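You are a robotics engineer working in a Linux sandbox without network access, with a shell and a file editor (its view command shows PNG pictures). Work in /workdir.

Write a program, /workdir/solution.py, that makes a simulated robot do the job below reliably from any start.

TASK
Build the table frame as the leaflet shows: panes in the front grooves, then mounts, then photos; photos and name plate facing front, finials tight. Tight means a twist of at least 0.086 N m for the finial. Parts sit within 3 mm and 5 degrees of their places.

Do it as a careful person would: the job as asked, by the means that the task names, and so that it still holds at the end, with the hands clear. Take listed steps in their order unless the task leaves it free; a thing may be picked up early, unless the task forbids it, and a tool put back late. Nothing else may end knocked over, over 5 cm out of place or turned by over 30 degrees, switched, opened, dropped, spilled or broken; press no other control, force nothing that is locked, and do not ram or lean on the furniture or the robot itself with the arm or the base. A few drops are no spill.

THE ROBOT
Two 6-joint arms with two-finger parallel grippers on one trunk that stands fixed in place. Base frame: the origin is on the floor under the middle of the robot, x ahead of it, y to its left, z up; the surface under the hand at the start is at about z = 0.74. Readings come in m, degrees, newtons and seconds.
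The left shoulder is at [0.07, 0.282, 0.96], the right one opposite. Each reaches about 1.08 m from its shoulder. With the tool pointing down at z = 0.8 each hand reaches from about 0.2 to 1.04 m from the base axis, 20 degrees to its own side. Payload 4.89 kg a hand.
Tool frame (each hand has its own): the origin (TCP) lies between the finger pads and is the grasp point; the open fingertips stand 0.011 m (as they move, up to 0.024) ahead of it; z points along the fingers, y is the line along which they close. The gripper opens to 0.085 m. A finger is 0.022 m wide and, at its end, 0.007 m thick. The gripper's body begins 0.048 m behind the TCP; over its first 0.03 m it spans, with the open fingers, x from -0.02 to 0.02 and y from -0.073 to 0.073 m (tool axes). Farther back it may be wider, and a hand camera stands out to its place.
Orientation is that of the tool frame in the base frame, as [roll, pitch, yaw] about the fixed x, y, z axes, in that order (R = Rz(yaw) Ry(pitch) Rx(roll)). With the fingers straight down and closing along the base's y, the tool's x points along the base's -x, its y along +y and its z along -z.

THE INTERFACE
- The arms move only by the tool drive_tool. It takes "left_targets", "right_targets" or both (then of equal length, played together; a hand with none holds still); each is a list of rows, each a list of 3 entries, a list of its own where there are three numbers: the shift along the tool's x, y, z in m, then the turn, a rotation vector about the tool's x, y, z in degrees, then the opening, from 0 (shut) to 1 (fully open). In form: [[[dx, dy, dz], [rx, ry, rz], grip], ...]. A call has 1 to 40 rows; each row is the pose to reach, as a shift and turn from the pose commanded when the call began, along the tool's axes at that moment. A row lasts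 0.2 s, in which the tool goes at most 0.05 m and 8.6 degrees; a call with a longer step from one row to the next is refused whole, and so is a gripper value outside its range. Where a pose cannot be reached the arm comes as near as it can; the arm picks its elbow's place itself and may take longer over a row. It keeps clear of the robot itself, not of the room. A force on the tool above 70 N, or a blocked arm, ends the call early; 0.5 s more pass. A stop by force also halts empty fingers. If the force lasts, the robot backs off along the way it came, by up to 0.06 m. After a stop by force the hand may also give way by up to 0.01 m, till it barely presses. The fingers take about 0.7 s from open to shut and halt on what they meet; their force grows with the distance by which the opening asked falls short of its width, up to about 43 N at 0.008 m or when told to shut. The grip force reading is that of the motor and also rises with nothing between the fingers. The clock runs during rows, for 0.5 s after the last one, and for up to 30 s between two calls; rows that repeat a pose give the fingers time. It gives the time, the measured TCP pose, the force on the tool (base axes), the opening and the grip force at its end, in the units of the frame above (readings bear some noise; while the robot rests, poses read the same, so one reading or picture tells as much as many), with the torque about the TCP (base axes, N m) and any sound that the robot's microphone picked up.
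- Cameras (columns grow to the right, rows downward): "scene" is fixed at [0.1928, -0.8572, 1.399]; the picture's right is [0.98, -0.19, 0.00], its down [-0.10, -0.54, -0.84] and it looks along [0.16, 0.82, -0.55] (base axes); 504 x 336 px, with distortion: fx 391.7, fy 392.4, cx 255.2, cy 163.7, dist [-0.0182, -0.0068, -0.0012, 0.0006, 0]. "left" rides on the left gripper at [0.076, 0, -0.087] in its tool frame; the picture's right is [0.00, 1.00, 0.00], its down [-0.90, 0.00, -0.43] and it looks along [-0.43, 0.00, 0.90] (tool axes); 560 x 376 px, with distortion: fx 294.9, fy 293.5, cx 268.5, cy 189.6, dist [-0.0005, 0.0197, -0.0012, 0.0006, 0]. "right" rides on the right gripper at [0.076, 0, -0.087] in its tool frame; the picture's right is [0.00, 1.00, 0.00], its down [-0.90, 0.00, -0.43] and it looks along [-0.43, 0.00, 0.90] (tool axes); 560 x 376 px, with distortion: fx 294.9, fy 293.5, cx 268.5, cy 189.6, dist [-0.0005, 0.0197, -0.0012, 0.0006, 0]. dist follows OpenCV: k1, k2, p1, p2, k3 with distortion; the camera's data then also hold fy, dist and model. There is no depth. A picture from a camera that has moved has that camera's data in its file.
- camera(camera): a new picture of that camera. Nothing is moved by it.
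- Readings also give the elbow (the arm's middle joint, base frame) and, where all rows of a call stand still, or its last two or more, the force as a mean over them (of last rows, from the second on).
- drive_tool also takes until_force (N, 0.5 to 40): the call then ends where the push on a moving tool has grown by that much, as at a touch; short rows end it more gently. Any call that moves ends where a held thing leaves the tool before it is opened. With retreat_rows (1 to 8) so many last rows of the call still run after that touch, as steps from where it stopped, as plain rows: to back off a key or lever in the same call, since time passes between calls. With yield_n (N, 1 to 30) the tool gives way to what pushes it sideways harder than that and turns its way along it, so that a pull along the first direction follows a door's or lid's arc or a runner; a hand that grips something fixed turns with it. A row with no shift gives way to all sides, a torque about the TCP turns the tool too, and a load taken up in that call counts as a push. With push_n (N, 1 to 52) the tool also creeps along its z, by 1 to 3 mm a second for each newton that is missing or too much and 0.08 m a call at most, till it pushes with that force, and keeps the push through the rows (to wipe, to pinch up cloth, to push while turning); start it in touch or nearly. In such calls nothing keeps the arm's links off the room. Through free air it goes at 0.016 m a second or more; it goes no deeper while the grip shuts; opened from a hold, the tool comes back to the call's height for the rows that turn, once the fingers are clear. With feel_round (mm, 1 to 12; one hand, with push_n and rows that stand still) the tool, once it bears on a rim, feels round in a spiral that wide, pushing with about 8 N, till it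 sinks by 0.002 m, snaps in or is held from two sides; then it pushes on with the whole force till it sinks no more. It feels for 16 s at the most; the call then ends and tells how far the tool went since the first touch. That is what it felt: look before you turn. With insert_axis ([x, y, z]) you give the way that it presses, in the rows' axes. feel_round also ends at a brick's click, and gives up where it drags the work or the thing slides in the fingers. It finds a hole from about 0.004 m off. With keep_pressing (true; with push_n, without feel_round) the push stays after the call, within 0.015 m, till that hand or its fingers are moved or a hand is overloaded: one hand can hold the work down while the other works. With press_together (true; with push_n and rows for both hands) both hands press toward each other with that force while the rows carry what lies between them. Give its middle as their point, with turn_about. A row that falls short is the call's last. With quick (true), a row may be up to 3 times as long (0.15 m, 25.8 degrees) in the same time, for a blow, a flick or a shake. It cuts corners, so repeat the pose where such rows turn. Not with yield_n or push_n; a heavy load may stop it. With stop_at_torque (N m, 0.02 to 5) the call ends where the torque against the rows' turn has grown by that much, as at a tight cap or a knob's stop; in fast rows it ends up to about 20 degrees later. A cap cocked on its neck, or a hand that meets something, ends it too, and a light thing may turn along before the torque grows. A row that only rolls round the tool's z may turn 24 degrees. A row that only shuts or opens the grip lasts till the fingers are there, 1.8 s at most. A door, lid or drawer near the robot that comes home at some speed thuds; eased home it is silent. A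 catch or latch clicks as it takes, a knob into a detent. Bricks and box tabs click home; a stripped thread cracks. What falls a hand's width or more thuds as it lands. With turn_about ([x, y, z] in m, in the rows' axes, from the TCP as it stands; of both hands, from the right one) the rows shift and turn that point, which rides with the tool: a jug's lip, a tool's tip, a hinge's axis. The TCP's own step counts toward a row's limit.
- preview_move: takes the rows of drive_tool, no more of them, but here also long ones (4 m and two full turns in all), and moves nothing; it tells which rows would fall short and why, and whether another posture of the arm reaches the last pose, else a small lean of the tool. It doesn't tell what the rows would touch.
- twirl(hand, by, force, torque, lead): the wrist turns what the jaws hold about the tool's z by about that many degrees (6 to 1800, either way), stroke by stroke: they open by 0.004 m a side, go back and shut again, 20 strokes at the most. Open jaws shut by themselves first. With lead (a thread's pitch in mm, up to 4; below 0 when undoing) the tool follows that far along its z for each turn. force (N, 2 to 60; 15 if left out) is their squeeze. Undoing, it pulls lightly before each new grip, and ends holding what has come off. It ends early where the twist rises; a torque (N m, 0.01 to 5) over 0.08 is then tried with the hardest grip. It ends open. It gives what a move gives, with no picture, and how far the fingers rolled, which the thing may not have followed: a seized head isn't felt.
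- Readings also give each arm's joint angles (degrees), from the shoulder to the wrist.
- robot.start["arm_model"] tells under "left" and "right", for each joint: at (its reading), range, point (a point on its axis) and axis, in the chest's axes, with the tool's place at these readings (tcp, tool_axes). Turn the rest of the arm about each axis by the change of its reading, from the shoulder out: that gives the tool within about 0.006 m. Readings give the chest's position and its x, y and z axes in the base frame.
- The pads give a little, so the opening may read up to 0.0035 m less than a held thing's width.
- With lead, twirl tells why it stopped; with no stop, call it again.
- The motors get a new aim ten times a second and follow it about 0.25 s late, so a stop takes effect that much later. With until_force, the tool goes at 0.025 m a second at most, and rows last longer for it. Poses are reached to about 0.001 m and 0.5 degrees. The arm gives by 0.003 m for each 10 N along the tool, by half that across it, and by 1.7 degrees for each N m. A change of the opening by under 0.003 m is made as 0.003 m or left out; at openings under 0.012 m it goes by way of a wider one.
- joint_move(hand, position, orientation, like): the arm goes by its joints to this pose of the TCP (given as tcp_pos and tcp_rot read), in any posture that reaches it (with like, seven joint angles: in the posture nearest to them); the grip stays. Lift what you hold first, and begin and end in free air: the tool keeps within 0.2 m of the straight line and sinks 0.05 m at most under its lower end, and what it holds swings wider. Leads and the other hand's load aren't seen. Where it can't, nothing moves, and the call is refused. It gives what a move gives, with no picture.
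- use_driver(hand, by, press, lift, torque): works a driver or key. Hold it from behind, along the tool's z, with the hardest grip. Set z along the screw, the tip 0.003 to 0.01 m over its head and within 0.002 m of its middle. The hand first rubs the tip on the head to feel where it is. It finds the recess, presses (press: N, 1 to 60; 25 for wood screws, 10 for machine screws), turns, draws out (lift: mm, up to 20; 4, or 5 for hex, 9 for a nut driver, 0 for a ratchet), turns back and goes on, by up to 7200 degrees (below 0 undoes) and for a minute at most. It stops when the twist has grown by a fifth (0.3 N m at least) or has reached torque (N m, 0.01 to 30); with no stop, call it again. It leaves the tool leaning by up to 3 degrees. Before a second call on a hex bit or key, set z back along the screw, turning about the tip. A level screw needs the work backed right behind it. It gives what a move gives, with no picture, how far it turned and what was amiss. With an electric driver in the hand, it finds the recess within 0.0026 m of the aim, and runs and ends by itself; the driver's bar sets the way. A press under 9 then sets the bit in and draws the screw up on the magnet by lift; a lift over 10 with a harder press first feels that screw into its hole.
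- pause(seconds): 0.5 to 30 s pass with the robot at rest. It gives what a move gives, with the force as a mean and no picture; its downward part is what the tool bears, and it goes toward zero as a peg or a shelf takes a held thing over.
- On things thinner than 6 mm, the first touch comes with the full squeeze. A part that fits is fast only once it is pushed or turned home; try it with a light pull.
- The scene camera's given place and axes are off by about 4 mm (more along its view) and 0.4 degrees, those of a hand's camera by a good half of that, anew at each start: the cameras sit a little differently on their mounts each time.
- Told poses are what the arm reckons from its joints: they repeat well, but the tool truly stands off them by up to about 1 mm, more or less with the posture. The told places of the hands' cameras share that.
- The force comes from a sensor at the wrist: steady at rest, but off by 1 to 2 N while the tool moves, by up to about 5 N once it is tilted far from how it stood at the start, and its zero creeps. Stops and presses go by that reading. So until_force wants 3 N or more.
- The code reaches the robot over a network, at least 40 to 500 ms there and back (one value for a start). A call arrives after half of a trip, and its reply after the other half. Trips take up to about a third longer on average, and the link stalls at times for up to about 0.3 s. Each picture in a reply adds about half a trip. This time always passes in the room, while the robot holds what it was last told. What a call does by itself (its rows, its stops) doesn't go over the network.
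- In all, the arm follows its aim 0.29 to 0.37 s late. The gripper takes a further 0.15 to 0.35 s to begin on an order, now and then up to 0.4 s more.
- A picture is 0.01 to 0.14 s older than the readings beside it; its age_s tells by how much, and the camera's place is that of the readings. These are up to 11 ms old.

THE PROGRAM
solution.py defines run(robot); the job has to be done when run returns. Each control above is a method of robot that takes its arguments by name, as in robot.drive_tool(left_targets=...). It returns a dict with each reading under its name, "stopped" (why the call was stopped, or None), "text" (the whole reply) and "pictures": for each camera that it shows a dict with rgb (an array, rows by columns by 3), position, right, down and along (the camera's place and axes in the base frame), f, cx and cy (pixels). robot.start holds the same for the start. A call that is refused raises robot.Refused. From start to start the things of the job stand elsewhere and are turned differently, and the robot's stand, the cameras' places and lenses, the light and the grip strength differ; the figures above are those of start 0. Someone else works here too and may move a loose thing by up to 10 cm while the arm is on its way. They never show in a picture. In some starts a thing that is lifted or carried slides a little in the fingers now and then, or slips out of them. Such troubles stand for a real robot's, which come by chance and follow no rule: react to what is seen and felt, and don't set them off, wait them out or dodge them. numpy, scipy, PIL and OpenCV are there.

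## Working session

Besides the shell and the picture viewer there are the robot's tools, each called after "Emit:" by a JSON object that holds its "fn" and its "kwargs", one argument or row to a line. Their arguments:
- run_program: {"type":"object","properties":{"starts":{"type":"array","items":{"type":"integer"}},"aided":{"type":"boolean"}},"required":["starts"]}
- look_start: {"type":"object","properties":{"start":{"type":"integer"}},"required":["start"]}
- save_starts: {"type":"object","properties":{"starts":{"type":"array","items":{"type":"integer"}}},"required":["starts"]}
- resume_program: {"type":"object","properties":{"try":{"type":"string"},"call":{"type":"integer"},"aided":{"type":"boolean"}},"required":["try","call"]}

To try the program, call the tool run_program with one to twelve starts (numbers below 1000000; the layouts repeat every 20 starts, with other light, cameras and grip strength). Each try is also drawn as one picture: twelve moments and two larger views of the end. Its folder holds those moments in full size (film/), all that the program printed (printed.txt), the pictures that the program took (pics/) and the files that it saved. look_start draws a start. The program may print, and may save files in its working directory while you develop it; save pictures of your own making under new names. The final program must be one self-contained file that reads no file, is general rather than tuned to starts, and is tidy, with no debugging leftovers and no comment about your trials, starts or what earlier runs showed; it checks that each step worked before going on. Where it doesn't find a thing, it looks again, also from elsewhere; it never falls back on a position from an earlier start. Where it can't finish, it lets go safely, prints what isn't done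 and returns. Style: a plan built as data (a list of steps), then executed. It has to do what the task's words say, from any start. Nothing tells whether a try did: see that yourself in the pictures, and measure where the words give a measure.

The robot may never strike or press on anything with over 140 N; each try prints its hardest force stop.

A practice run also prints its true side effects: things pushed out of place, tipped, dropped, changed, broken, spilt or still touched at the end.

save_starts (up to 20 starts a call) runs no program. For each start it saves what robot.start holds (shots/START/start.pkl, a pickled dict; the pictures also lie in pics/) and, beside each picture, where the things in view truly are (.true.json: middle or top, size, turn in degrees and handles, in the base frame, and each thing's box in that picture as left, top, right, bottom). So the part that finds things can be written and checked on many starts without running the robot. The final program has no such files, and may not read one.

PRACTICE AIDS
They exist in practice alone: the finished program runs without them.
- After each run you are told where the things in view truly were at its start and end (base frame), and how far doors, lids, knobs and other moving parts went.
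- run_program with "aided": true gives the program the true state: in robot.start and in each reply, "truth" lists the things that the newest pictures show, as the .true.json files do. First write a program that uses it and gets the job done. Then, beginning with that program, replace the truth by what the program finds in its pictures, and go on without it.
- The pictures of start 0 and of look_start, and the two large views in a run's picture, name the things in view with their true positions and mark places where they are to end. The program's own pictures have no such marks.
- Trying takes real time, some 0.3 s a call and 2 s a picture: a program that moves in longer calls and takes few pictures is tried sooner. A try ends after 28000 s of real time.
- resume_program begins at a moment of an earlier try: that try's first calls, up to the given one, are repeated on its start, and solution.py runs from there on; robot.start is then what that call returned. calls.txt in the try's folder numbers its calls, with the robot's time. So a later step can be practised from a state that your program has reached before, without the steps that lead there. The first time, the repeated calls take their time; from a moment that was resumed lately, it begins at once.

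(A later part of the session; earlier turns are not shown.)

```bash
cd /workdir; cat src/a_vision.py src/b_kit.py
```

```text
import contextlib
import copy
import functools
import itertools
from collections import namedtuple

import cv2
import numpy as np
from scipy import ndimage
from scipy.spatial import cKDTree
from scipy.spatial.distance import cdist
from scipy.spatial.transform import Rotation

MM = 0.001
DEG = np.pi / 180
EX, EY, EZ = np.eye(3)


# ---------------------------------------------------------------- geometry

def turn(axis, degrees):
    return Rotation.from_rotvec(np.multiply(axis, degrees * DEG)).as_matrix()


def rotvec(R):
    return Rotation.from_matrix(R).as_rotvec()


def unit(v):
    return v / np.maximum(np.linalg.norm(v, axis=-1, keepdims=True), 1e-12)


def angle_between(a, b):
    return np.arccos(np.clip(a @ b, -1, 1)) / DEG


def swing(a, b):
    """The shortest turn that takes the direction a to the direction b."""
    return turn(unit(np.cross(a, b)), angle_between(a, b))


def mm(*values):
    return np.array(values, float) * MM


class Pose:
    """A place p and an orientation R; a @ b chains two poses, a(points) maps points."""

    def __init__(self, p=(0, 0, 0), R=None):
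        self.p = np.array(p, float)
        self.R = np.eye(3) if R is None else np.array(R, float)

    def __matmul__(self, other):
        return Pose(self(other.p), self.R @ other.R)

    def __call__(self, points):
        return np.asarray(points, float) @ self.R.T + self.p

    def inverse(self):
        return Pose(-self.R.T @ self.p, self.R.T)

    def shifted(self, shift):
        return Pose(self.p + shift, self.R)

    def nudged(self, step):
        """Shifted and turned by six small numbers, given along its own axes."""
        return self @ Pose(step[:3], Rotation.from_rotvec(step[3:]).as_matrix())

    def step_to(self, other):
        relative = self.inverse() @ other
        return np.concatenate([relative.p, rotvec(relative.R)])

    def own_steps(self, steps):
        """Steps of the frame that this pose is given in, as steps along its own axes."""
        shifts = steps[:, :3] + Rotation.from_rotvec(steps[:, 3:]).apply(self.p) - self.p
        return np.c_[shifts @ self.R, steps[:, 3:] @ self.R]

    @property
    def yaw(self):
        return np.arctan2(self.R[1, 0], self.R[0, 0]) / DEG

    @property
    def tilt(self):
        return angle_between(self.R[:, 2], EZ)

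    def near(self, other, shift, angle):
        step = self.step_to(other)
        return np.linalg.norm(step[:3]) < shift * MM and np.linalg.norm(step[3:]) < angle * DEG


def spread(shift, angle):
    """Six standard deviations, from millimetres and degrees."""
    return np.concatenate([np.broadcast_to(shift, 3) * MM, np.broadcast_to(angle, 3) * DEG])


class Shape:
    """Points along the edges of a thing, and the blocks that it is made of (built in mm)."""

    def __init__(self, clear=False):
        self.clear = clear
        self.points = np.zeros((0, 3))
        self.tangents = np.zeros((0, 3))
        self.blocks = np.zeros((0, 2, 3))

    def add(self, points, tangents):
        self.points = np.vstack([self.points, points * MM])
        self.tangents = np.vstack([self.tangents, np.broadcast_to(tangents, points.shape)])
        return self

    def line(self, a, b, gap):
        a, b = np.array(a, float), np.array(b, float)
        count = max(1, round(np.linalg.norm(b - a) / gap))
        return self.add(a + np.outer((np.arange(count) + 0.5) / count, b - a), unit(b - a))

    def loop(self, corners, gap):
        for a, b in zip(corners, corners[1:] + corners[:1]):
            self.line(a, b, gap)
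        return self

    def rectangle(self, x, y, z, half_x, half_y, gap):
        signs = ((-1, -1), (1, -1), (1, 1), (-1, 1))
        return self.loop([(x + i * half_x, y + j * half_y, z) for i, j in signs], gap)

    def circle(self, centre, radius, count):
        angles = np.arange(count) * 2 * np.pi / count
        spokes = np.outer(np.cos(angles), EX) + np.outer(np.sin(angles), EY)
        return self.add(np.array(centre) + radius * spokes, np.cross(EZ, spokes))

    def prism(self, outline, low, high, gap, upright_gap):
        for z in (low, high):
            self.loop([(x, y, z) for x, y in outline], gap)
        for x, y in outline:
            self.line((x, y, low), (x, y, high), upright_gap)
        return self

    def block(self, low, high):
        self.blocks = np.concatenate([self.blocks, np.sort([low, high], axis=0)[None] * MM])
        return self

    def box(self, half_x, half_y, low, high, gap):
        outline = [(-half_x, -half_y), (half_x, -half_y), (half_x, half_y), (-half_x, half_y)]
        return self.prism(outline, low, high, gap, gap)

    def solid_box(self, half_x, half_y, low, high, gap):
        return self.box(half_x, half_y, low, high, gap).block((-half_x, -half_y, low), (half_x, half_y, high))

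    def bulk(self):
        """Points all over its surface."""
        faces = [self.points]
        for low, high in self.blocks:
            ticks = [np.linspace(a, b, int((b - a) / (5 * MM)) + 2) for a, b in zip(low, high)]
            points = np.stack(np.meshgrid(*ticks), axis=-1).reshape(-1, 3)
            faces.append(points[((points == low) | (points == high)).any(axis=1)])
        return np.vstack(faces)

    def distance(self, points):
        """From its blocks to the nearest of the points."""
        outside = np.maximum(self.blocks[:, :1] - points, points - self.blocks[:, 1:]).clip(0)
        return np.sqrt((outside * outside).sum(axis=-1).min(initial=1))

    def edges(self, eye):
        return self.points, self.tangents

    def hides(self, eye, points):
        """Which points lie behind a block as seen from eye (all in the shape's axes)."""
        if self.clear or not len(self.blocks):
            return np.zeros(len(points), bool)
        rays = points - eye
        rays[np.abs(rays) < 1e-9] = 1e-9
        shrunk = self.blocks + np.array([[0.03 * MM], [-0.03 * MM]])
        reach = (shrunk[:, :, None, :] - eye) / rays
        enter, leave = reach.min(axis=1).max(axis=2), reach.max(axis=1).min(axis=2)
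        return ((enter < leave) & (enter < 1) & (leave > 0)).any(axis=0)


class TurnedShape(Shape):
    """A solid of revolution about z from its profile [(z, radius), ...]; its only edge is its outline."""

    def __init__(self, profile):
        super().__init__()
        self.profile = np.array(profile, float) * MM
        corners = np.vstack([(self.profile[0, 0], 0), self.profile])
        slopes = np.arctan2(*np.diff(corners, axis=0).T[::-1])
        rings = []
        for i, (a, b) in enumerate(zip(corners[1:], corners[2:])):
            rings += [(*a, slope) for slope in np.arange(slopes[i], slopes[i + 1], -8 * DEG)]
            rings += [(*(a + t * (b - a)), slopes[i + 1]) for t in np.arange(0, 1, MM / np.linalg.norm(b - a))]
        z, radius, slope = np.array(rings).T[:, :, None, None]
        angles = np.arange(0, 360, 6) * DEG
        spokes = np.outer(np.cos(angles), EX) + np.outer(np.sin(angles), EY)
        self.skin = z * EZ + radius * spokes
        self.normals = np.cos(slope) * spokes - np.sin(slope) * EZ
        self.points = self.skin[::3, ::4].reshape(-1, 3)

    def edges(self, eye):
        facing = ((eye - self.skin) * self.normals).sum(axis=-1) > 0
        rim = facing != np.roll(facing, 1, axis=1)
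        rim[1:] |= facing[1:] != facing[:-1]
        points, normals = self.skin[rim], self.normals[rim]
        path = points + np.arange(1, 25, 2)[:, None, None] * MM * unit(eye - points)
        radius = np.interp(path[..., 2], *self.profile.T, left=0, right=0)
        free = (np.linalg.norm(path[..., :2], axis=-1) > radius - 0.3 * MM).all(axis=0)
        return points[free], unit(np.cross(normals, eye - points))[free]


class Body:
    def __init__(self, name, shape, pose):
        self.name, self.shape, self.pose = name, shape, pose

    @property
    def bulk(self):
        return self.pose(self.shape.bulk)


# ---------------------------------------------------------------- pictures

class Picture:
    """One picture of a hand camera. mount.pose corrects its told place, slack the arm's own error."""

    def __init__(self, data, mount, screens=()):
        axes = np.array([data["right"], data["down"], data["along"]], float).T
        self.told = Pose(data["position"], Rotation.from_matrix(axes).as_matrix())
        self.mount, self.screens = mount, list(screens)
        self.slack = Body("slack", None, Pose())
        self.focal = np.array([data["f"], data.get("fy", data["f"])])
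        self.centre = np.array([data["cx"], data["cy"]])
        self.dist = np.array(data.get("dist", np.zeros(5)), float)
        self.rgb = np.asarray(data["rgb"], np.float32)
        self.size = np.array(self.rgb.shape[1::-1])
        light = self.rgb @ np.float32([0.3, 0.59, 0.11])
        red, green, blue = self.rgb.transpose(2, 0, 1)
        tints = [cv2.GaussianBlur(t, (0, 0), 0.7) for t in (0.8 * (red - green), 0.5 * (blue - light))]
        self.layers = np.array([cv2.GaussianBlur(light, (0, 0), 0.5)] + tints)
        self.splines = [ndimage.spline_filter(layer, output=np.float32) for layer in self.layers]
        self.slopes = {}

    @property
    def pose(self):
        return self.told @ self.mount.pose @ self.slack.pose

    @property
    def drift(self):
        """What takes a told pose of the hand to its true one."""
        return self.pose @ (self.told @ self.mount.pose).inverse()

    def project(self, points):
        local = self.pose.inverse()(points)
        depth = np.maximum(local[..., 2], 1e-3)
        x, y = np.clip(local[..., 0] / depth, -3, 3), np.clip(local[..., 1] / depth, -3, 3)
        k1, k2, p1, p2, k3 = self.dist
        r = np.minimum(x * x + y * y, 2.0)
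        gain = 1 + r * (k1 + r * (k2 + r * k3))
        bent = np.stack([x * gain + 2 * p1 * x * y + p2 * (r + 2 * x * x),
                         y * gain + 2 * p2 * x * y + p1 * (r + 2 * y * y)], axis=-1)
        return bent * self.focal + self.centre

    def segments(self):
        """Its straight edges, each as the two rays to its ends."""
        detector, found = cv2.createLineSegmentDetector(), [np.zeros((0, 1, 4))]
        for layer in (self.layers[0], *(2 * self.layers[1:] + 128)):
            lines = detector.detect(layer.clip(0, 255).astype(np.uint8))[0]
            found += [] if lines is None else [lines]
        ends = np.vstack(found).reshape(-1, 2, 2)
        ends = ends[np.linalg.norm(ends[:, 1] - ends[:, 0], axis=1) > 15]
        plain = cv2.undistortPoints(((ends - self.centre) / self.focal).reshape(-1, 1, 2), np.eye(3), self.dist)
        return unit(np.dstack([plain.reshape(-1, 2, 2), np.ones((len(ends), 2))]) @ self.pose.R.T)

    def inside(self, pixels, border=3):
        return ((pixels > border) & (pixels < self.size - 1 - border)).all(axis=-1)

    def sees(self, points, others=()):
        seen = self.inside(self.project(points))
        eye = self.pose.p
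        for body in [*self.screens, *others]:
            back = body.pose.inverse()
            seen[seen] = ~body.shape.hides(back(eye), back(points[seen]))
        return seen

    def colours(self, points):
        pixels = np.clip(np.rint(self.project(points)).astype(int), 0, self.size - 1)
        return self.rgb[pixels[..., 1], pixels[..., 0]]

    def edge_samples(self, body, others=()):
        """The body's edge points in view (own axes), with the picture's unit normals to the edges."""
        points, tangents = body.shape.edges(body.pose.inverse()(self.pose.p))
        seen = self.sees(body.pose(points), [body] + [b for b in others if b is not body])
        points, tangents = points[seen], tangents[seen]
        along = self.project(body.pose(points + MM * tangents)) - self.project(body.pose(points))
        long_enough = np.linalg.norm(along, axis=1) > 0.15
        return points[long_enough], unit(along[long_enough])[:, ::-1] * (1, -1)

    def edge_strength(self, pixels, normals, blur):
        """From 0 to 1: how clearly an edge with these normals runs through these pixels (a table of them)."""
        if blur not in self.slopes:
            self.slopes[blur] = [np.dstack([ndimage.gaussian_filter(layer, blur, order=order) for layer in self.layers])
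                                 * np.float32(np.hypot(blur, 1)) for order in ((0, 1), (1, 0))]
        by_x, by_y = (cv2.remap(slope, np.float32(pixels), None, cv2.INTER_LINEAR) for slope in self.slopes[blur])
        nx, ny = np.float32(normals[..., :1]), np.float32(normals[..., 1:])
        across = np.linalg.norm(by_x * nx + by_y * ny, axis=-1)
        along = np.linalg.norm(by_x * ny - by_y * nx, axis=-1)
        clear = np.maximum(across - along, 0)
        return clear / (clear + 5) * self.inside(pixels, 1)

    def nearest_edges(self, pixels, normals, reach):
        """How far along each normal the likeliest edge lies (pixels), and its strength from 0 to 1."""
        offsets = np.arange(-np.ceil(2 * reach) - 1.5, np.ceil(2 * reach) + 1.6, 0.5)
        tangents = normals[:, ::-1] * (1, -1)
        grid = (pixels[:, None, None] + offsets[None, :, None, None] * normals[:, None, None]
                + np.array([-1.0, 0.0, 1.0])[None, None, :, None] * tangents[:, None, None])
        profiles = np.stack([ndimage.map_coordinates(s, [grid[..., 1], grid[..., 0]], prefilter=False,
                                                     mode="nearest").mean(axis=2) for s in self.splines], -1)
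        slope = np.linalg.norm(profiles[:, 2:] - profiles[:, :-2], axis=-1)
        before, here, after = slope[:, :-2], slope[:, 1:-1], slope[:, 2:]
        offsets = offsets[2:-2]
        merit = ((here >= before) & (here > after)) * here / (here + 10) * np.exp(-0.5 * (offsets / reach) ** 2)
        pick = np.arange(len(pixels)), merit.argmax(axis=1)
        a, b, c = before[pick], here[pick], after[pick]
        fraction = np.clip(0.5 * (a - c) / np.minimum(a - 2 * b + c, -1e-6), -0.5, 0.5)
        return offsets[pick[1]] + 0.5 * fraction, (merit[pick] > 0) * b * b / (b * b + 16)


def edge_scores(pictures, points, tangents, blur):
    """For each row of a table of edge points: how clearly these edges show in the pictures, from 0 to 1."""
    total, views = np.zeros(len(points)), np.zeros(len(points))
    tangents = np.broadcast_to(tangents, points.shape)
    for picture in pictures:
        seen = np.flatnonzero(picture.sees(points.mean(axis=1)))
        for rows in np.array_split(seen, len(seen) // 20000 + 1) if len(seen) else []:
            pixels = picture.project(points[rows])
            normals = unit(picture.project(points[rows] + MM * tangents[rows]) - pixels)[..., ::-1] * (1, -1)
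            total[rows] += picture.edge_strength(pixels, normals, blur).mean(axis=1)
            views[rows] += picture.inside(pixels, 1).mean(axis=1)
    return total / (views + 0.5)


def line_scores(pictures, lines):
    spans = lines[:, 1:] - lines[:, :1]
    return edge_scores(pictures, lines[:, :1] + np.linspace(0.1, 0.9, 6)[:, None] * spans, unit(spans), 0.8)


def space_lines(pictures):
    """For each straight edge in the pictures, the line in space (two ends) that they agree on best."""
    segments, lines = [picture.segments() for picture in pictures], []
    for picture, own in zip(pictures, segments):
        eye, sources, guesses = picture.pose.p, [], []
        for other, theirs in zip(pictures, segments):
            normals, width = np.cross(theirs[:, 0], theirs[:, 1]), (theirs[:, 0] * theirs[:, 1]).sum(axis=1)
            depths = ((normals @ (other.pose.p - eye)) / (own @ normals.T + 1e-12)).transpose(0, 2, 1)
            mine, their = np.nonzero(((depths > 0.08) & (depths < 0.8)).all(axis=2))
            ends = eye + own[mine] * depths[mine, their, :, None]
            toward = unit(ends.mean(axis=1, keepdims=True) - other.pose.p)
            overlap = ((toward * theirs[their]).sum(axis=-1) > width[their, None]).all(axis=1)
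            sources.append(mine[overlap])
            guesses.append(ends[overlap])
        sources, guesses = np.concatenate(sources), np.vstack(guesses)
        order = np.argsort(-line_scores(pictures, guesses))
        lines.append(guesses[order[np.unique(sources[order], return_index=True)[1]]])
    return np.vstack(lines)


def search(body, pictures, steps, others=(), blur=1.0):
    """Move the body by that one of the steps (rows of six, own axes) where its edges show best."""
    turns = Rotation.from_rotvec(steps[:, 3:]).as_matrix()
    score, count = np.zeros(len(steps)), 0
    for picture in pictures:
        points, normals = picture.edge_samples(body, others)
        if not len(points):
            continue
        stride = len(points) // 250 + 1
        for part in np.array_split(np.arange(len(steps)), len(steps) // 1000 + 1):
            moved = points[::stride] @ turns[part].transpose(0, 2, 1) + steps[part, None, :3]
            strength = picture.edge_strength(picture.project(body.pose(moved)), normals[::stride], blur)
            score[part] += stride * strength.sum(axis=1)
        count += len(points)
    if count:
        body.pose = body.pose.nudged(steps[score.argmax()])
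    return score.max() / max(count, 1)


def grid(**ranges):
    """All steps within +-reach at the given spacing: x, y, z in mm and roll, pitch, yaw in degrees."""
    axes = []
    for name, scale in zip(("x", "y", "z", "roll", "pitch", "yaw"), spread(1, 1)):
        reach, spacing = ranges.get(name, (0, 1))
        count = round(reach / spacing)
        axes.append(np.arange(-count, count + 1) * spacing * scale)
    return np.array(list(itertools.product(*axes)))


def fit(pictures, bodies, free, others=(), reaches=(2.5, 1.8, 1.2, 0.9, 0.8)):
    """Lay the bodies' edges on those in the pictures by robust least squares.

    free maps whatever may move (bodies, camera mounts, slacks) to its six standard deviations.
    Returns for each body the share of its edge points in view that found an edge."""
    column = {body: 6 * i for i, body in enumerate(free)}
    start = {body: body.pose for body in free}
    prior = np.concatenate(list(free.values())) ** -2.0
    share = {}
    for reach in reaches:
        matrix = np.diag(prior)
        vector = -prior * np.concatenate([start[body].step_to(body.pose) for body in free])
        tally = {body: np.zeros(2) for body in bodies}
        for picture, body in itertools.product(pictures, bodies):
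            points, normals = picture.edge_samples(body, [*bodies, *others])
            if not len(points):
                continue
            world = body.pose(points)
            offset, strength = picture.nearest_edges(picture.project(world), normals, reach)
            tally[body] += (strength * (np.abs(offset) < 0.9)).sum(), len(points)
            weight = strength / (1 + (offset / (0.6 * reach)) ** 2) ** 2 / 0.6 ** 2
            local = picture.pose.inverse()(world)
            pull = normals * picture.focal / local[:, 2:]
            pull = np.c_[pull, -(pull * local[:, :2]).sum(axis=1) / local[:, 2]]
            own = pull @ picture.pose.R.T @ body.pose.R
            by_camera = -np.c_[pull, np.cross(local, pull)]
            rows = np.zeros((len(points), len(prior)))
            for mover, block in ((body, np.c_[own, np.cross(points, own)]),
                                 (picture.mount, by_camera), (picture.slack, by_camera)):
                if mover in column:
                    rows[:, column[mover]:column[mover] + 6] = block
            matrix += rows.T @ (rows * weight[:, None])
            vector += rows.T @ (weight * offset)
        steps = np.linalg.solve(matrix, vector)
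        for body, first in column.items():
            body.pose = body.pose.nudged(steps[first:first + 6])
        share = {body: found / max(total, 20) for body, (found, total) in tally.items()}
    return share


def settle(body, pictures, freedom, others, searches):
    """Fit a body where it is thought to be. Each of the searches (steps, margin) counts only if it
    fits better by its margin, since close edges are easily taken for one another."""
    start, tried = body.pose, []
    for steps, margin in [(grid(), 0), *searches]:
        body.pose = start
        search(body, pictures, steps, others, blur=0.8)
        share = fit(pictures, [body], {body: freedom}, others, reaches=(1.2, 0.9, 0.8))[body]
        tried.append((share - margin, share, body.pose))
    _, share, body.pose = max(tried, key=lambda result: result[0])
    return share


# ---------------------------------------------------------------- the kit (mm; x to the back, y to the left)

BASE_HEIGHT = 30
POST_PITCH, POST_DEPTH, POST_HEIGHT, TENON, STUD = 101.2, 22.4, 128, 20, 18
GROOVE_PITCH = 6.6
SHEET_WIDTH, SHEET_HEIGHT = 88.9, 127
RAIL_WIDTH, RAIL_LENGTH, RAIL_HEIGHT = 26, 336, 12
SLOT_X, SLOT_DEPTH, PLATE_WIDTH, PLATE_HEIGHT = -28, 9, 70, 30
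FINIAL_WIDTH, FINIAL_WAIST, FINIAL_HEIGHT = 21, 15.7, 26
POST_Y = [POST_PITCH * (1.5 - i) for i in range(4)]


def base_shape():
    """Origin in the middle of the top face."""
    shape = Shape().rectangle(0, 0, 0, 40, 180, 5).block((-40, -180, -BASE_HEIGHT), (40, 180, 0))
    for y in POST_Y:
        shape.rectangle(0, y, 0, 6.55, 6.55, 1.7)
    return shape.rectangle(SLOT_X, 0, 0, 1.65, 35.6, 4)


def post_shape(double):
    """Origin at the shoulder above the tenon. An end post has its grooves toward -y."""
    half = POST_DEPTH / 2
    walls = [-half] + [GROOVE_PITCH * i + side for i in (-1, 0, 1) for side in (-2, 2)] + [half]
    comb = [(-half, -10)]
    for a, b in zip(walls[1:-1:2], walls[2::2]):
        comb += [(a, -10), (a, -5), (b, -5), (b, -10)]
    comb.append((half, -10))
    back = [(-x, -y) for x, y in comb] if double else [(half, 10), (-half, 10)]
    shape = Shape().prism(comb + back, 0, POST_HEIGHT, 1.6, 6.5)
    for a, b in zip(walls[::2], walls[1::2]):
        shape.block((a, -10, 0), (b, 10, POST_HEIGHT))
    shape.block((-half, -5, 0), (half, 5 if double else 10, POST_HEIGHT))
    shape.solid_box(6, 6, -TENON, 0, 2)
    return shape.block((-3, -3, POST_HEIGHT), (3, 3, POST_HEIGHT + STUD))


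def photo_shape():
    return Shape().solid_box(1.45, SHEET_WIDTH / 2, 0, SHEET_HEIGHT, 2.5)


def pane_shape():
    return Shape(clear=True).solid_box(1.4, SHEET_WIDTH / 2, 0, SHEET_HEIGHT, 2.5)


def mount_shape(border=14):
    half, top = SHEET_WIDTH / 2, SHEET_HEIGHT
    shape = Shape().box(1.4, half, 0, top, 2.5)
    for x in (-1.4, 1.4):
        shape.loop([(x, border - half, border), (x, half - border, border),
                    (x, half - border, top - border), (x, border - half, top - border)], 4)
    for side in (-1, 1):
        shape.block((-1.4, side * half, 0), (1.4, side * (half - border), top))
    return shape.block((-1.4, -half, 0), (1.4, half, border)).block((-1.4, -half, top - border), (1.4, half, top))


def rail_shape():
    shape = Shape().solid_box(RAIL_WIDTH / 2, RAIL_LENGTH / 2, 0, RAIL_HEIGHT, 4)
    for y in POST_Y:
        shape.circle((0, y, RAIL_HEIGHT), 3.8, 20)
    return shape


def plate_shape():
    return Shape().solid_box(1, PLATE_WIDTH / 2, 0, PLATE_HEIGHT, 1.5)


def finial_shape():
    """Origin in the middle of the waist, where it is widest."""
    profile = [(0, 7.6), (8, 7.6), (12, 10.5), (19.4, 10.5), (24, 6.5), (FINIAL_HEIGHT, 0)]
    return TurnedShape([(z - FINIAL_WAIST, radius) for z, radius in profile])


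SHAPES = {"end post": post_shape(False), "double post": post_shape(True), "hill photo": photo_shape(),
          "boat photo": photo_shape(), "sunset photo": photo_shape(), "mount": mount_shape(), "pane": pane_shape(),
          "rail": rail_shape(), "name plate": plate_shape(), "finial": finial_shape()}
SIZES = {kind: (POST_DEPTH, 20, POST_HEIGHT) if kind.endswith("post") else (2.6, SHEET_WIDTH, SHEET_HEIGHT) for kind in SHAPES}
SIZES.update({"rail": (RAIL_WIDTH, RAIL_LENGTH, RAIL_HEIGHT), "name plate": (2, PLATE_WIDTH, PLATE_HEIGHT),
              "finial": (FINIAL_WIDTH, FINIAL_WIDTH, 0)})


def ways_round(kind):
    """The poses, in a part's own axes, in which it fills much the same box."""
    middle = Pose(mm(0, 0, SIZES[kind][2] / 2))
    yaws = (0, 180, 90, 270) if kind.endswith("post") else (0, 180)
    return [middle @ Pose(R=turn(EZ, yaw) @ turn(EX, roll)) @ middle.inverse() for roll in (0, 180) for yaw in yaws]


class Part(Body):
    """A part of the kit; home is where it was found. One that has fallen is astray and may lie in any way."""

    def __init__(self, kind, pose):
        super().__init__(kind, SHAPES[kind], pose)
        self.home, self.astray = pose, False

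    @property
    def middle(self):
        return self.pose(mm(0, 0, SIZES[self.name][2] / 2))

    def encloses(self, point):
        return (np.abs((point - self.middle) @ self.pose.R) < mm(*SIZES[self.name]) / 2 + 1.5 * MM).all()


def jig_shape():
    return Shape().block((-48, -188, -BASE_HEIGHT), (48, 188, -10))


def holder_shape(kind):
    """What a post, a sheet or the plate stands in, in that part's axes."""
    if kind.endswith("post"):
        return Shape().block((-16, -16, -TENON), (16, 16, -2))
    inner, outer, height = (15, 33, 8) if kind == "name plate" else (22, 45, 18)
    return Shape().block((-10, inner, 0), (10, outer, height)).block((-10, -inner, 0), (10, -outer, height))


def outline_shape(half_x, half_y, low, high):
    """The few edges by which an upright thing is first looked for."""
    shape = Shape().rectangle(0, 0, high, half_x, half_y, half_y / 4)
    for x, y in itertools.product((-half_x, half_x), (-half_y, half_y)):
        shape.line((x, y, low), (x, y, high), (high - low) / 5)
    return shape


# ---------------------------------------------------------------- the gripper (mm, tool axes)

FULL_OPENING = 85
CAMERA = Pose(mm(75.6, 0, -86.55), turn(EY, -25.5) @ turn(EZ, 90))


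def fingertip(opening):
    """How far the fingertips stand ahead of the TCP: they swing forward as they shut."""
    return np.sqrt(57 ** 2 - (opening / 2 - 3.5) ** 2) - 31.5 - 1.4 * (1 - opening / FULL_OPENING) + 0.9


def gripper_shape(opening):
    """What the gripper may hide in a picture."""
    tip, half = fingertip(opening), opening / 2
    shape = Shape().block((-38, -43, -300), (38, 43, -62)).block((60, -22, -125), (95, 22, -98))
    for side in (-1, 1):
        shape.block((-12, side * (half - 0.3), tip + 1), (12, side * (half + 15), tip - 40))
        shape.block((-20, side * half, tip - 36), (20, side * (half + 35), -90))
        shape.block((-12, side * half, tip - 45), (12, side * 75, -90))
    return shape


@functools.lru_cache
def hand_shape(opening):
    """The room that the gripper and its camera take up."""
    tip, half = fingertip(opening), opening / 2
    shape = Shape().block((-38, -45, -130), (38, 45, -62)).block((38, -24, -125), (98, 24, -72))
    for side in (-1, 1):
        shape.block((-11, side * half, tip - 20), (11, side * (half + 7.5), tip))
        shape.block((-14, side * half, tip - 38), (14, side * (half + 16), tip - 20))
        shape.block((-20, side * min(half, 8), -60), (20, side * min(half + 32, 73), tip - 38))
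        shape.block((-20, 0, -75), (20, side * max(half + 32, 60), -45))
    return shape.block((-20, -73, -100), (20, 73, -62))


def open_pads_shape():
    """The edges of the open fingers that their own camera sees."""
    shape = Shape()
    for side in (-1, 1):
        for x, y in ((11.2, 43.96), (11.2, 49.03), (-10.85, 42.6)):
            shape.line((x, side * y, -24), (x, side * y, 6), 2)
        shape.line((-7, side * 42.6, 10.9), (7, side * 42.6, 10.9), 2)
        shape.line((11.2, side * 45, -26.7), (11.2, side * 48.6, -26.7), 1)
    return shape
```

```bash
cd /workdir; cat src/c_arm.py src/d_find.py
```

```text
# ---------------------------------------------------------------- the arms

SHOULDER = mm(60, 420, 960)
UPPER_ARM, FOREARM, WRIST_OFFSET, WRIST_LINK, HAND_LENGTH, LINK_RADIUS = mm(425, 392, 130, 100, 242, 62)
TWIST_LIMIT, CROSSING_LIMIT = 168, 250 * MM

Posture = namedtuple("Posture", "links twist span in_reach")


class Trouble(Exception):
    """A step did not work out."""


class Missing(Exception):
    """A part cannot be found or reached, so trying again is of no use."""


def pointing(yaw=0.0, lean=0.0):
    """Fingers down, the camera looking along yaw; lean tips the fingers forward, away from the camera."""
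    return turn(EZ, yaw) @ np.diag([-1.0, 1.0, -1.0]) @ turn(EY, -lean)


def backed(hand, distance):
    """The hand drawn back along its fingers by so many millimetres."""
    return hand @ Pose(mm(0, 0, -distance))


class Arm:
    """One arm and its load: held is the load's pose in the hand, drift the arm's own error where it is now."""

    def __init__(self, cell, name):
        self.cell, self.name = cell, name
        self.side = 1 if name == "left" else -1
        self.mount = Body("mount", None, Pose())
        self.aim = self.tool
        self.opening = FULL_OPENING
        self.load, self.held, self.drift, self.least_width = None, None, Pose(), 0.0

    def reading(self, key):
        return np.array(self.cell.readings[f"{self.name}_{key}"], float)

    @property
    def other(self):
        return self.cell.arms[-self.side]

    @property
    def tool(self):
        angles = self.reading("tcp_rot")
        return Pose(self.reading("tcp_pos"), Rotation.from_euler("xyz", angles, degrees=True).as_matrix())

    @property
    def width(self):
        return float(self.reading("gripper_width")) / MM

    @property
    def gripper(self):
        return Body("gripper", gripper_shape(self.width), self.tool)

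    def hand_for(self, pose):
        """The pose of the hand that puts its load at this pose."""
        return self.drift.inverse() @ pose @ self.held.inverse()

    @property
    def load_pose(self):
        return self.drift @ self.tool @ self.held

    def azimuth(self, wrist):
        """The direction of the arm's plane with the wrist at this place."""
        x, y = wrist[0] - SHOULDER[0], wrist[1] - SHOULDER[1] * self.side
        return (np.arctan2(y, x) + self.side * np.arcsin(min(WRIST_OFFSET / np.hypot(x, y), 1))) / DEG

    def posture(self, hand):
        """Points along the forearm and wrist, and the angle of the last joint, at this pose of the hand."""
        wrist = hand.p - HAND_LENGTH * hand.R[:, 2]
        normal = turn(EZ, self.azimuth(wrist))[:, 1]
        outward = unit(np.cross(hand.R[:, 2], normal))
        bend = wrist - WRIST_LINK * outward
        end, shoulder = bend + self.side * WRIST_OFFSET * normal, SHOULDER * (1, self.side, 1)
        span = np.linalg.norm(end - shoulder)
        along = (UPPER_ARM ** 2 - FOREARM ** 2 + span ** 2) / (2 * span)
        up = np.sqrt(max(UPPER_ARM ** 2 - along ** 2, 0))
        elbow = shoulder + (along * (end - shoulder) + up * np.cross(end - shoulder, normal)) / span
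        chain = [(elbow + end) / 2, end, bend, wrist, (wrist + hand.p) / 2]
        twist = np.arctan2(-outward @ hand.R[:, 1], -outward @ hand.R[:, 0]) / DEG
        in_reach = (0.16 < span < 0.8 and abs(twist) < TWIST_LIMIT and abs(hand.R[:, 2] @ normal) < 0.93
                    and max(-self.side * point[1] for point in (wrist, hand.p)) < CROSSING_LIMIT)
        return Posture(np.linspace(chain[:-1], chain[1:], 4).reshape(-1, 3), twist, span, in_reach)

    def drawn_in(self, hand):
        """The pose, moved toward the shoulder as far as the arm's length needs."""
        inward = unit((SHOULDER * (1, self.side, 1) - hand.p) * (1, 1, 0))
        poses = (hand.shifted(inward * distance * MM) for distance in range(0, 300, 10))
        return next((pose for pose in poses if self.posture(pose).span < 0.8), hand)

    def room(self, hand, opening, obstacles, floor):
        """How far (mm) hand and arm stay from the obstacles and the floor's level; below 0 if out of reach."""
        shape, (links, _, _, in_reach) = hand_shape(opening), self.posture(hand)
        middles, halves = shape.blocks.mean(axis=1), np.ptp(shape.blocks, axis=1) / 2
        lowest = min((hand(middles)[:, 2] - halves @ np.abs(hand.R[2])).min(), links[:, 2].min() - LINK_RADIUS)
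        if lowest < floor or not in_reach:
            return -1.0
        close = obstacles.data[obstacles.query_ball_point(hand(mm(20, 0, -55)), 0.125)]
        by_links = obstacles.query(links, distance_upper_bound=0.1)[0].min() - LINK_RADIUS
        return min(shape.distance(hand.inverse()(close)), lowest - floor, by_links) / MM

    def call(self, control, **arguments):
        reply = self.cell.readings = getattr(self.cell.robot, control)(**arguments)
        if self.load and self.opening == 0 and self.width < self.least_width:
            part = self.load
            self.cell.lose(part, self.load_pose)
            raise Trouble(f"the {part.name} slipped out of the fingers")
        return reply

    def rows(self, poses):
        steps = [self.aim.step_to(pose) for pose in poses]
        return {f"{self.name}_targets": [[s[:3].tolist(), (s[3:] / DEG).tolist(), self.opening / FULL_OPENING]
                                         for s in steps]}

    def drive(self, poses, **options):
        """Run through these poses, one a row. Returns why it stopped early, or None."""
        for first in range(0, len(poses), 40):
            batch = poses[first:first + 40]
            reply = self.call("drive_tool", **self.rows(batch), **options)
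            if reply["stopped"] or "out of reach" in reply["text"]:
                self.aim = self.tool
                return reply["stopped"] or "out of reach"
            self.aim = batch[-1]
        return None

    def move(self, *targets, step=40, **options):
        """Straight lines through the targets, at most step millimetres a row."""
        poses, last = [], self.aim
        for target in targets:
            change = last.step_to(target)
            rows = int(max(np.linalg.norm(change[:3]) / (step * MM), np.linalg.norm(change[3:]) / (8 * DEG))) + 1
            poses += [last.nudged(change * (i + 1) / rows) for i in range(rows)]
            last = target
        return self.drive(poses + [last], **options)

    def shift(self, x=0.0, y=0.0, z=0.0, **options):
        return self.move(self.aim.shifted(mm(x, y, z)), **options)

    def grip(self, opening):
        self.opening = opening
        return self.drive([self.aim] * 2)

    def route(self, target, height):
        """Up to the height, across and down. Wide turns are made fingers down, so the wrist stays off its stop."""
        ends = [self.tool, target]
        top = max(height, *(pose.p[2] for pose in ends))
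        first, last = (Pose([*pose.p[:2], top], pose.R) for pose in ends)
        twists = [self.posture(pose).twist for pose in (first, last)]
        stations = int(max(np.ptp(twists), np.linalg.norm(first.step_to(last)[3:]) / DEG) / 110)
        ways = [first] if top - ends[0].p[2] > 2 * MM else []
        for *place, twist in np.linspace([*first.p, twists[0]], [*last.p, twists[1]], stations + 2)[1:-1]:
            ways.append(Pose(place, pointing(self.azimuth(place) + twist)))
        ways += [last] if top - target.p[2] > 2 * MM else []
        return [self.drawn_in(pose) for pose in ways] + [target]

    def go(self, target, height=0.0):
        """Move in free air."""
        self.aim = self.tool
        stopped = self.move(*self.route(target, height))
        if self.tool.near(target, 25, 5) and not self.tool.near(target, 3, 1.5):
            self.aim = self.tool
            stopped = self.move(target)
        if not self.tool.near(target, 5, 2):
            raise Trouble(f"the {self.name} arm did not get where it was sent ({stopped or 'it fell short'})")

    def look(self):
        data = self.cell.robot.camera(camera=self.name)["pictures"][self.name]
        picture = Picture(data, self.mount, [self.gripper, self.other.gripper])
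        picture.told.p = self.tool.p + picture.told.R @ CAMERA.R.T @ CAMERA.p
        return picture


# ---------------------------------------------------------------- finding things

def level_grid(x_range, y_range, z, spacing):
    xs, ys = (np.arange(low, high, spacing * MM) for low, high in (x_range, y_range))
    return np.stack(np.broadcast_arrays(xs[:, None], ys[None, :], z), axis=-1)


def tint(colours, first, second):
    """By what share of the brightness one colour channel (0 red, 1 green, 2 blue) exceeds another."""
    return (colours[..., first] - colours[..., second]) / (colours.sum(axis=-1) + 10)


def find_board(pictures, width, length, z, others=()):
    """The pose at which a dark red board of this size (mm), with its top near z, stands out best."""
    spacing, rim = 2, 12
    points = level_grid((0.1, 0.9), (-0.6, 0.6), z, spacing)
    total, views = np.zeros(points.shape[:2], np.float32), np.zeros(points.shape[:2], np.float32)
    for picture in pictures:
        seen = picture.sees(points.reshape(-1, 3), others).reshape(views.shape)
        total += seen * np.clip(tint(picture.colours(points), 0, 1), 0, 0.1)
        views += seen
    red = np.where(views > 0, total / np.maximum(views, 1), 0.05).astype(np.float32)
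    reach = round((length / 2 + 2 * rim) / spacing)
    offsets = np.stack(np.mgrid[-reach:reach + 1, -reach:reach + 1], axis=-1) * spacing
    best = (-1, None)
    for yaw in np.arange(-45, 45.1, 1.5):
        beyond = (np.abs(offsets @ turn(EZ, yaw)[:2, :2]) - (width / 2, length / 2)).max(axis=-1)
        inside, ring = beyond < 0, (beyond > 0) & (beyond < rim)
        score = cv2.filter2D(red, -1, (inside / inside.sum() - ring / ring.sum()).astype(np.float32))
        if score.max() > best[0]:
            best = score.max(), Pose(points[np.unravel_index(score.argmax(), score.shape)], turn(EZ, yaw))
    return best[1] if best[0] > 0.03 else None


def calibrate(bodies, pictures):
    """Fit the camera mounts to the open fingers in the pictures and to the bodies, seen from several sides."""
    free = {body: spread([3, 3, 3 if body.name == "base" else 0.7], [0.001, 0.001, 1]) for body in bodies}
    for picture in pictures:
        picture.slack.pose = Pose()
        free.update({picture.mount: spread(3, 0.4), picture.slack: spread(0.4, 0.04)})
    views, fingers = [], []
    for i, picture in enumerate({picture.mount: picture for picture in pictures}.values()):
        aside = Pose((0, 10 * i, 10))
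        view, pads = copy.copy(picture), Body("pads", open_pads_shape(), aside)
        view.told, view.screens, view.slack = aside @ CAMERA, [], Body("slack", None, Pose())
        search(pads, [view], grid(x=(6, 0.5), y=(6, 0.5), z=(7, 1)))
        view.mount.pose = view.mount.pose.shifted(CAMERA.R.T @ (aside.p - pads.pose.p))
        pads.pose, free[pads] = aside, spread(0.15, [0.001, 0.001, 0.3])
        views.append(view)
        fingers.append(pads)
    search(bodies[0], pictures, grid(x=(6, 1.5), y=(6, 1.5), z=(9, 3), yaw=(1, 0.5)), blur=1.5)
    reaches = (3.5, 2.5, 1.8, 1.2, 0.9, 0.8) if len(bodies) == 1 else (1.2, 0.9, 0.8)
    return fit(pictures + views, bodies + fingers, free, reaches=reaches)[bodies[0]]


def scan(shape, pictures, spots, R, blur=1.6):
    """For each of the spots, how clearly the shape's edges show if it stands there."""
    points = spots.reshape(-1, 1, 3) + shape.points @ R.T
    return edge_scores(pictures, points, shape.tangents @ R.T, blur).reshape(spots.shape[:-1])


def peaks(score, spots, apart, least):
    """The spots of the local maxima above least, best first; apart is their least distance in cells."""
    found = (score == ndimage.maximum_filter(score, 2 * np.array(apart) + 1)) & (score > least)
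    return spots[found][np.argsort(-score[found])]


def refine(body, pictures, others=(), reach=4, yaw=6):
    """Settle an upright thing on its edges nearby. Returns the share of them that was found."""
    search(body, pictures, grid(x=(reach, 1), y=(reach, 1), yaw=(yaw, yaw / 4)), others, blur=1.3)
    search(body, pictures, grid(x=(2, 0.4), y=(1.5, 0.75), yaw=(0.4 * yaw, yaw / 10)), others, blur=0.8)
    return fit(pictures, [body], {body: spread([2, 2, 0.2], [0.01, 0.01, 2])}, others, reaches=(1.2, 0.9, 0.8))[body]


def colour_at(pictures, body, points):
    """The median colour of these points of a body (mm, its own axes) over all views of them."""
    world = body.pose(np.array(points, float) * MM)
    seen = np.vstack([picture.colours(world)[picture.sees(world, [body])] for picture in pictures])
    return np.median(seen, axis=0) if len(seen) else np.ones(3)


def is_brass(colours):
    return (tint(colours, 1, 2) > 0.17) & (tint(colours, 0, 1) < 0.17)


def sheet_kind(pictures, sheet):
    """Which sheet this is, by its top edge and by what its front shows; a mount shows nothing of its own."""
    across = (-30, -24, -18, -12, 12, 18, 24, 30)
    edge, sky, ground = (colour_at(pictures, sheet, [(x, y, z) for y in across for z in heights])
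                         for x, heights in ((0, [SHEET_HEIGHT]), (-1.5, [118, 122]), (-1.5, [25, 40, 55])))
    tests = {"boat photo": tint(sky, 2, 0) > 0.15,
             "sunset photo": tint(sky, 0, 1) > 0.17,
             "pane": tint(edge, 1, 0) > 0.04,
             "hill photo": min(tint(ground, 1, 0), tint(ground, 1, 2)) > 0.075}
    return next((kind for kind, passed in tests.items() if passed), "mount")


def find_sheets(pictures, spots, R):
    found = []
    score = scan(outline_shape(1.4, SHEET_WIDTH / 2, 25, SHEET_HEIGHT), pictures, spots, R)
    for spot in peaks(score, spots, (8, 20), 0.3)[:12]:
        sheet = Body("sheet", photo_shape(), Pose(spot, R))
        refine(sheet, pictures)
        sheet = Part(sheet_kind(pictures, sheet), sheet.pose)
        found.append((refine(sheet, pictures, reach=2, yaw=3), sheet))
    return [(share, sheet) for share, sheet in found if share > (0.52 if sheet.name == "mount" else 0.4)]


def find_posts(pictures, spots, R):
    found = []
    score = scan(outline_shape(POST_DEPTH / 2, 10, 35, TENON + POST_HEIGHT), pictures, spots, R)
    for spot in peaks(score, spots, (8, 8), 0.3)[:6]:
        post = Body("post", post_shape(True), Pose(spot + mm(0, 0, TENON), R))
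        refine(post, pictures)
        post.shape = Shape()
        if not is_brass(colour_at(pictures, post, [(0, 0, POST_HEIGHT + z) for z in (6, 10, 14)])):
            continue
        right, web, left = (colour_at(pictures, post, [(x * GROOVE_PITCH, y, POST_HEIGHT) for x in (-1, 1)]).sum()
                            for y in (-7.5, 0, 7.5))
        kind = "double post" if max(left, right) < 0.72 * web else "end post"
        facing = turn(EZ, 180 if kind == "end post" and left < right else 0)
        post = Part(kind, post.pose @ Pose(R=facing))
        found.append((refine(post, pictures), post))
    return found


def find_rail(pictures, level, others):
    pose = find_board(pictures, RAIL_WIDTH, RAIL_LENGTH, level + RAIL_HEIGHT * MM, others)
    if pose is None:
        return []
    rail = Part("rail", pose.shifted(mm(0, 0, -RAIL_HEIGHT)))
    search(rail, pictures, grid(x=(4, 1), y=(14, 1), yaw=(1.5, 0.5)), others, blur=1.5)
    share = refine(rail, pictures, others, yaw=2)
    return [(share, rail)] if share > 0.5 else []


def find_plate(pictures, spots, R):
    found = []
    score = scan(outline_shape(1, PLATE_WIDTH / 2, 15, PLATE_HEIGHT), pictures, spots, R, blur=1.2)
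    for spot in peaks(score, spots, (8, 14), 0.2)[:8]:
        plate = Part("name plate", Pose(spot, R))
        share = refine(plate, pictures)
        face = [(x, y, PLATE_HEIGHT - 4) for x in (-1, 1) for y in range(-30, 31, 6)]
        if share > 0.5 and tint(colour_at(pictures, plate, face), 1, 2) > 0.11:
            found.append((share, plate))
    return found


def settle_finial(pictures, spot):
    """A finial on the level of this spot: standing, or lying in whichever direction fits best."""
    poses = [Pose(spot + mm(0, 0, FINIAL_WAIST))]
    poses += [Pose(spot + mm(0, 0, FINIAL_WIDTH / 2), turn(EZ, yaw) @ turn(EY, 90)) for yaw in range(0, 360, 20)]
    tried = []
    for pose in poses:
        finial = Part("finial", pose)
        shifts = grid(x=(7, 1), y=(7, 1))
        shifts[:, :3] = shifts[:, :3] @ pose.R
        tried.append((search(finial, pictures, shifts), finial))
    settled = []
    for finial in [tried[0][1], max(tried[1:], key=lambda pair: pair[0])[1]]:
        lying = finial.pose.tilt > 45
        freedom = spread([0.3, 2, 2], [10, 0.01, 0.01]) if lying else spread([2, 2, 0.3], 0.01)
        settled.append((fit(pictures, [finial], {finial: freedom}, reaches=(2, 1.5, 1.2, 0.9, 0.8))[finial], finial))
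    return max(settled, key=lambda pair: pair[0])


def find_finials(pictures, spots, others=()):
    brass, views = np.zeros(spots.shape[:-1]), np.zeros(spots.shape[:-1])
    middles = spots + mm(0, 0, 13)
    for picture in pictures:
        seen = picture.sees(middles.reshape(-1, 3), others).reshape(views.shape)
        brass += seen * is_brass(picture.colours(middles))
        views += seen
    score = ndimage.gaussian_filter(brass / np.maximum(views, 1), 2)
    found = [settle_finial(pictures, spot) for spot in peaks(score, spots, (5, 5), 0.55)[:8]]
    return distinct([(share, finial) for share, finial in found if share > 0.6])


def distinct(found):
    """Of finds at the same place, the best."""
    kept = []
    for share, part in sorted(found, key=lambda pair: -pair[0]):
        if all(np.linalg.norm(part.pose.p - other.pose.p) > 15 * MM for _, other in kept):
            kept.append((share, part))
    return kept


# ---------------------------------------------------------------- finding a part that may lie in any way

def new_lines(pictures, earlier, low, high, known):
    """The edges between the corners low and high that neither the earlier pictures nor known bodies account for."""
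    lines = space_lines(pictures)
    lines = lines[((lines > low) & (lines < high)).all(axis=(1, 2))]
    merits = line_scores(pictures, lines) - np.maximum(line_scores(earlier, lines), 0.15)
    accounted = cKDTree(np.vstack([body.bulk for body in known]))
    kept, covered = [], np.full((1, 3), np.inf)
    for line in lines[np.argsort(-merits)[:(merits > 0.1).sum()]]:
        points = np.linspace(*line, int(np.linalg.norm(line[1] - line[0]) / (2 * MM)) + 2)
        new = (accounted.query(points)[0] > 3 * MM) & (cdist(points, covered).min(axis=1) > 2 * MM)
        if len(points) > 10 and new.mean() > 0.5:
            kept.append(line)
            covered = np.vstack([covered, points])
    return kept


def box_outline(size):
    half = size / MM / 2
    return Shape().box(half[0], half[1], -half[2], half[2], half.max() / 3)


def boxes_on_line(pictures, line, size):
    """Poses (with scores) of a box of this size (m; origin in its middle) that has one edge on the line.

    The box is first rolled about the line, by the edges parallel to it, and then slid along it."""
    length, found = np.linalg.norm(line[1] - line[0]), []
    outline = box_outline(size)
    for axis, (start, end) in itertools.product(np.flatnonzero(size > max(length - 6 * MM, 28 * MM)), (line, line[::-1])):
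        own, along = np.eye(3)[axis], unit(end - start)
        corner = size * (1 - own) / 2
        angles = np.arange(0, 2 * np.pi, min(1.2 * MM / np.linalg.norm(corner), 0.1))
        turns = Rotation.from_rotvec(np.outer(angles, along)).as_matrix() @ swing(own, along)
        parallel = outline.points[np.abs(outline.tangents[:, axis]) > 0.5] * (1 + own * (length / size[axis] - 1))
        score = edge_scores(pictures, (start + end) / 2 + (parallel + corner) @ turns.transpose(0, 2, 1), along, 1.2)
        slack = max(size[axis] - length, 0) / 2 + 3 * MM
        for R in peaks(score, turns, 3, 0.15)[:3]:
            spots = (start + end) / 2 + R @ corner + np.outer(np.arange(-slack, slack, 2 * MM), along)
            slid = scan(outline, pictures, spots, R, 1.2)
            found.append((slid.max(), Pose(spots[slid.argmax()], R)))
    return found


def likeness(pictures, part):
    """How well the light and dark of a part's faces agree with the way round that it is taken to lie."""
    if part.name.endswith("photo"):
        light, dark = ([(-1.5, y, z) for y in range(-36, 37, 8) for z in heights] for heights in ((95, 105, 115), (12, 22, 32)))
    elif part.name == "name plate":
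        light, dark = ([(-1.1, y, z) for y in range(-28, 29) for z in heights] for heights in ((8.5, 25.5), (19, 21)))
    else:
        return 0.0
    levels = []
    for points in (light, dark):
        world = part.pose(mm(*points))
        seen = np.vstack([picture.colours(world)[picture.sees(world, [part])] for picture in pictures])
        if len(seen) < 15:
            return 0.0
        levels.append(seen.mean() + 5)
    return np.log(levels[0] / levels[1])


def locate(kind, pictures, earlier, low, high, known):
    """A part of this kind that lies between the corners low and high and did not earlier, or None."""
    size, middle = mm(*SIZES[kind]), Pose(mm(0, 0, SIZES[kind][2] / 2))
    lines = new_lines(pictures, earlier, low, high, known)[:80]
    boxes = [box for line in lines for box in boxes_on_line(pictures, line, size)]
    outline, tried, found = box_outline(size), [], []
    for _, box in sorted(boxes, key=lambda pair: -pair[0]):
        too_low = box(outline.points)[:, 2].min() < low[2]
        taken = any(body.encloses(box.p) for body in known if isinstance(body, Part))
        if len(tried) == 12 or too_low or taken or any(np.linalg.norm(box.p - place) < 4 * MM for place in tried):
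            continue
        tried.append(box.p)
        for way in ways_round(kind) if kind.endswith("post") else [Pose()]:
            part = Part(kind, box @ middle.inverse() @ way)
            share = fit(pictures, [part], {part: spread(3, 3)}, known, reaches=(2.5, 1.5, 1, 0.8))[part]
            points, tangents = (part.pose @ middle)(outline.points)[None], outline.tangents @ part.pose.R.T
            now, before = (edge_scores(views, points, tangents, 1.2)[0] for views in (pictures, earlier))
            found.append((share + now - before, part))
    score, part = max(found, key=lambda pair: pair[0], default=(0, None))
    print("  locate", kind, len(lines), np.round(sorted(f[0] for f in found)[::-1][:6], 2), part and pp(part.pose))  #D
    return part if score > 1.0 else None
```

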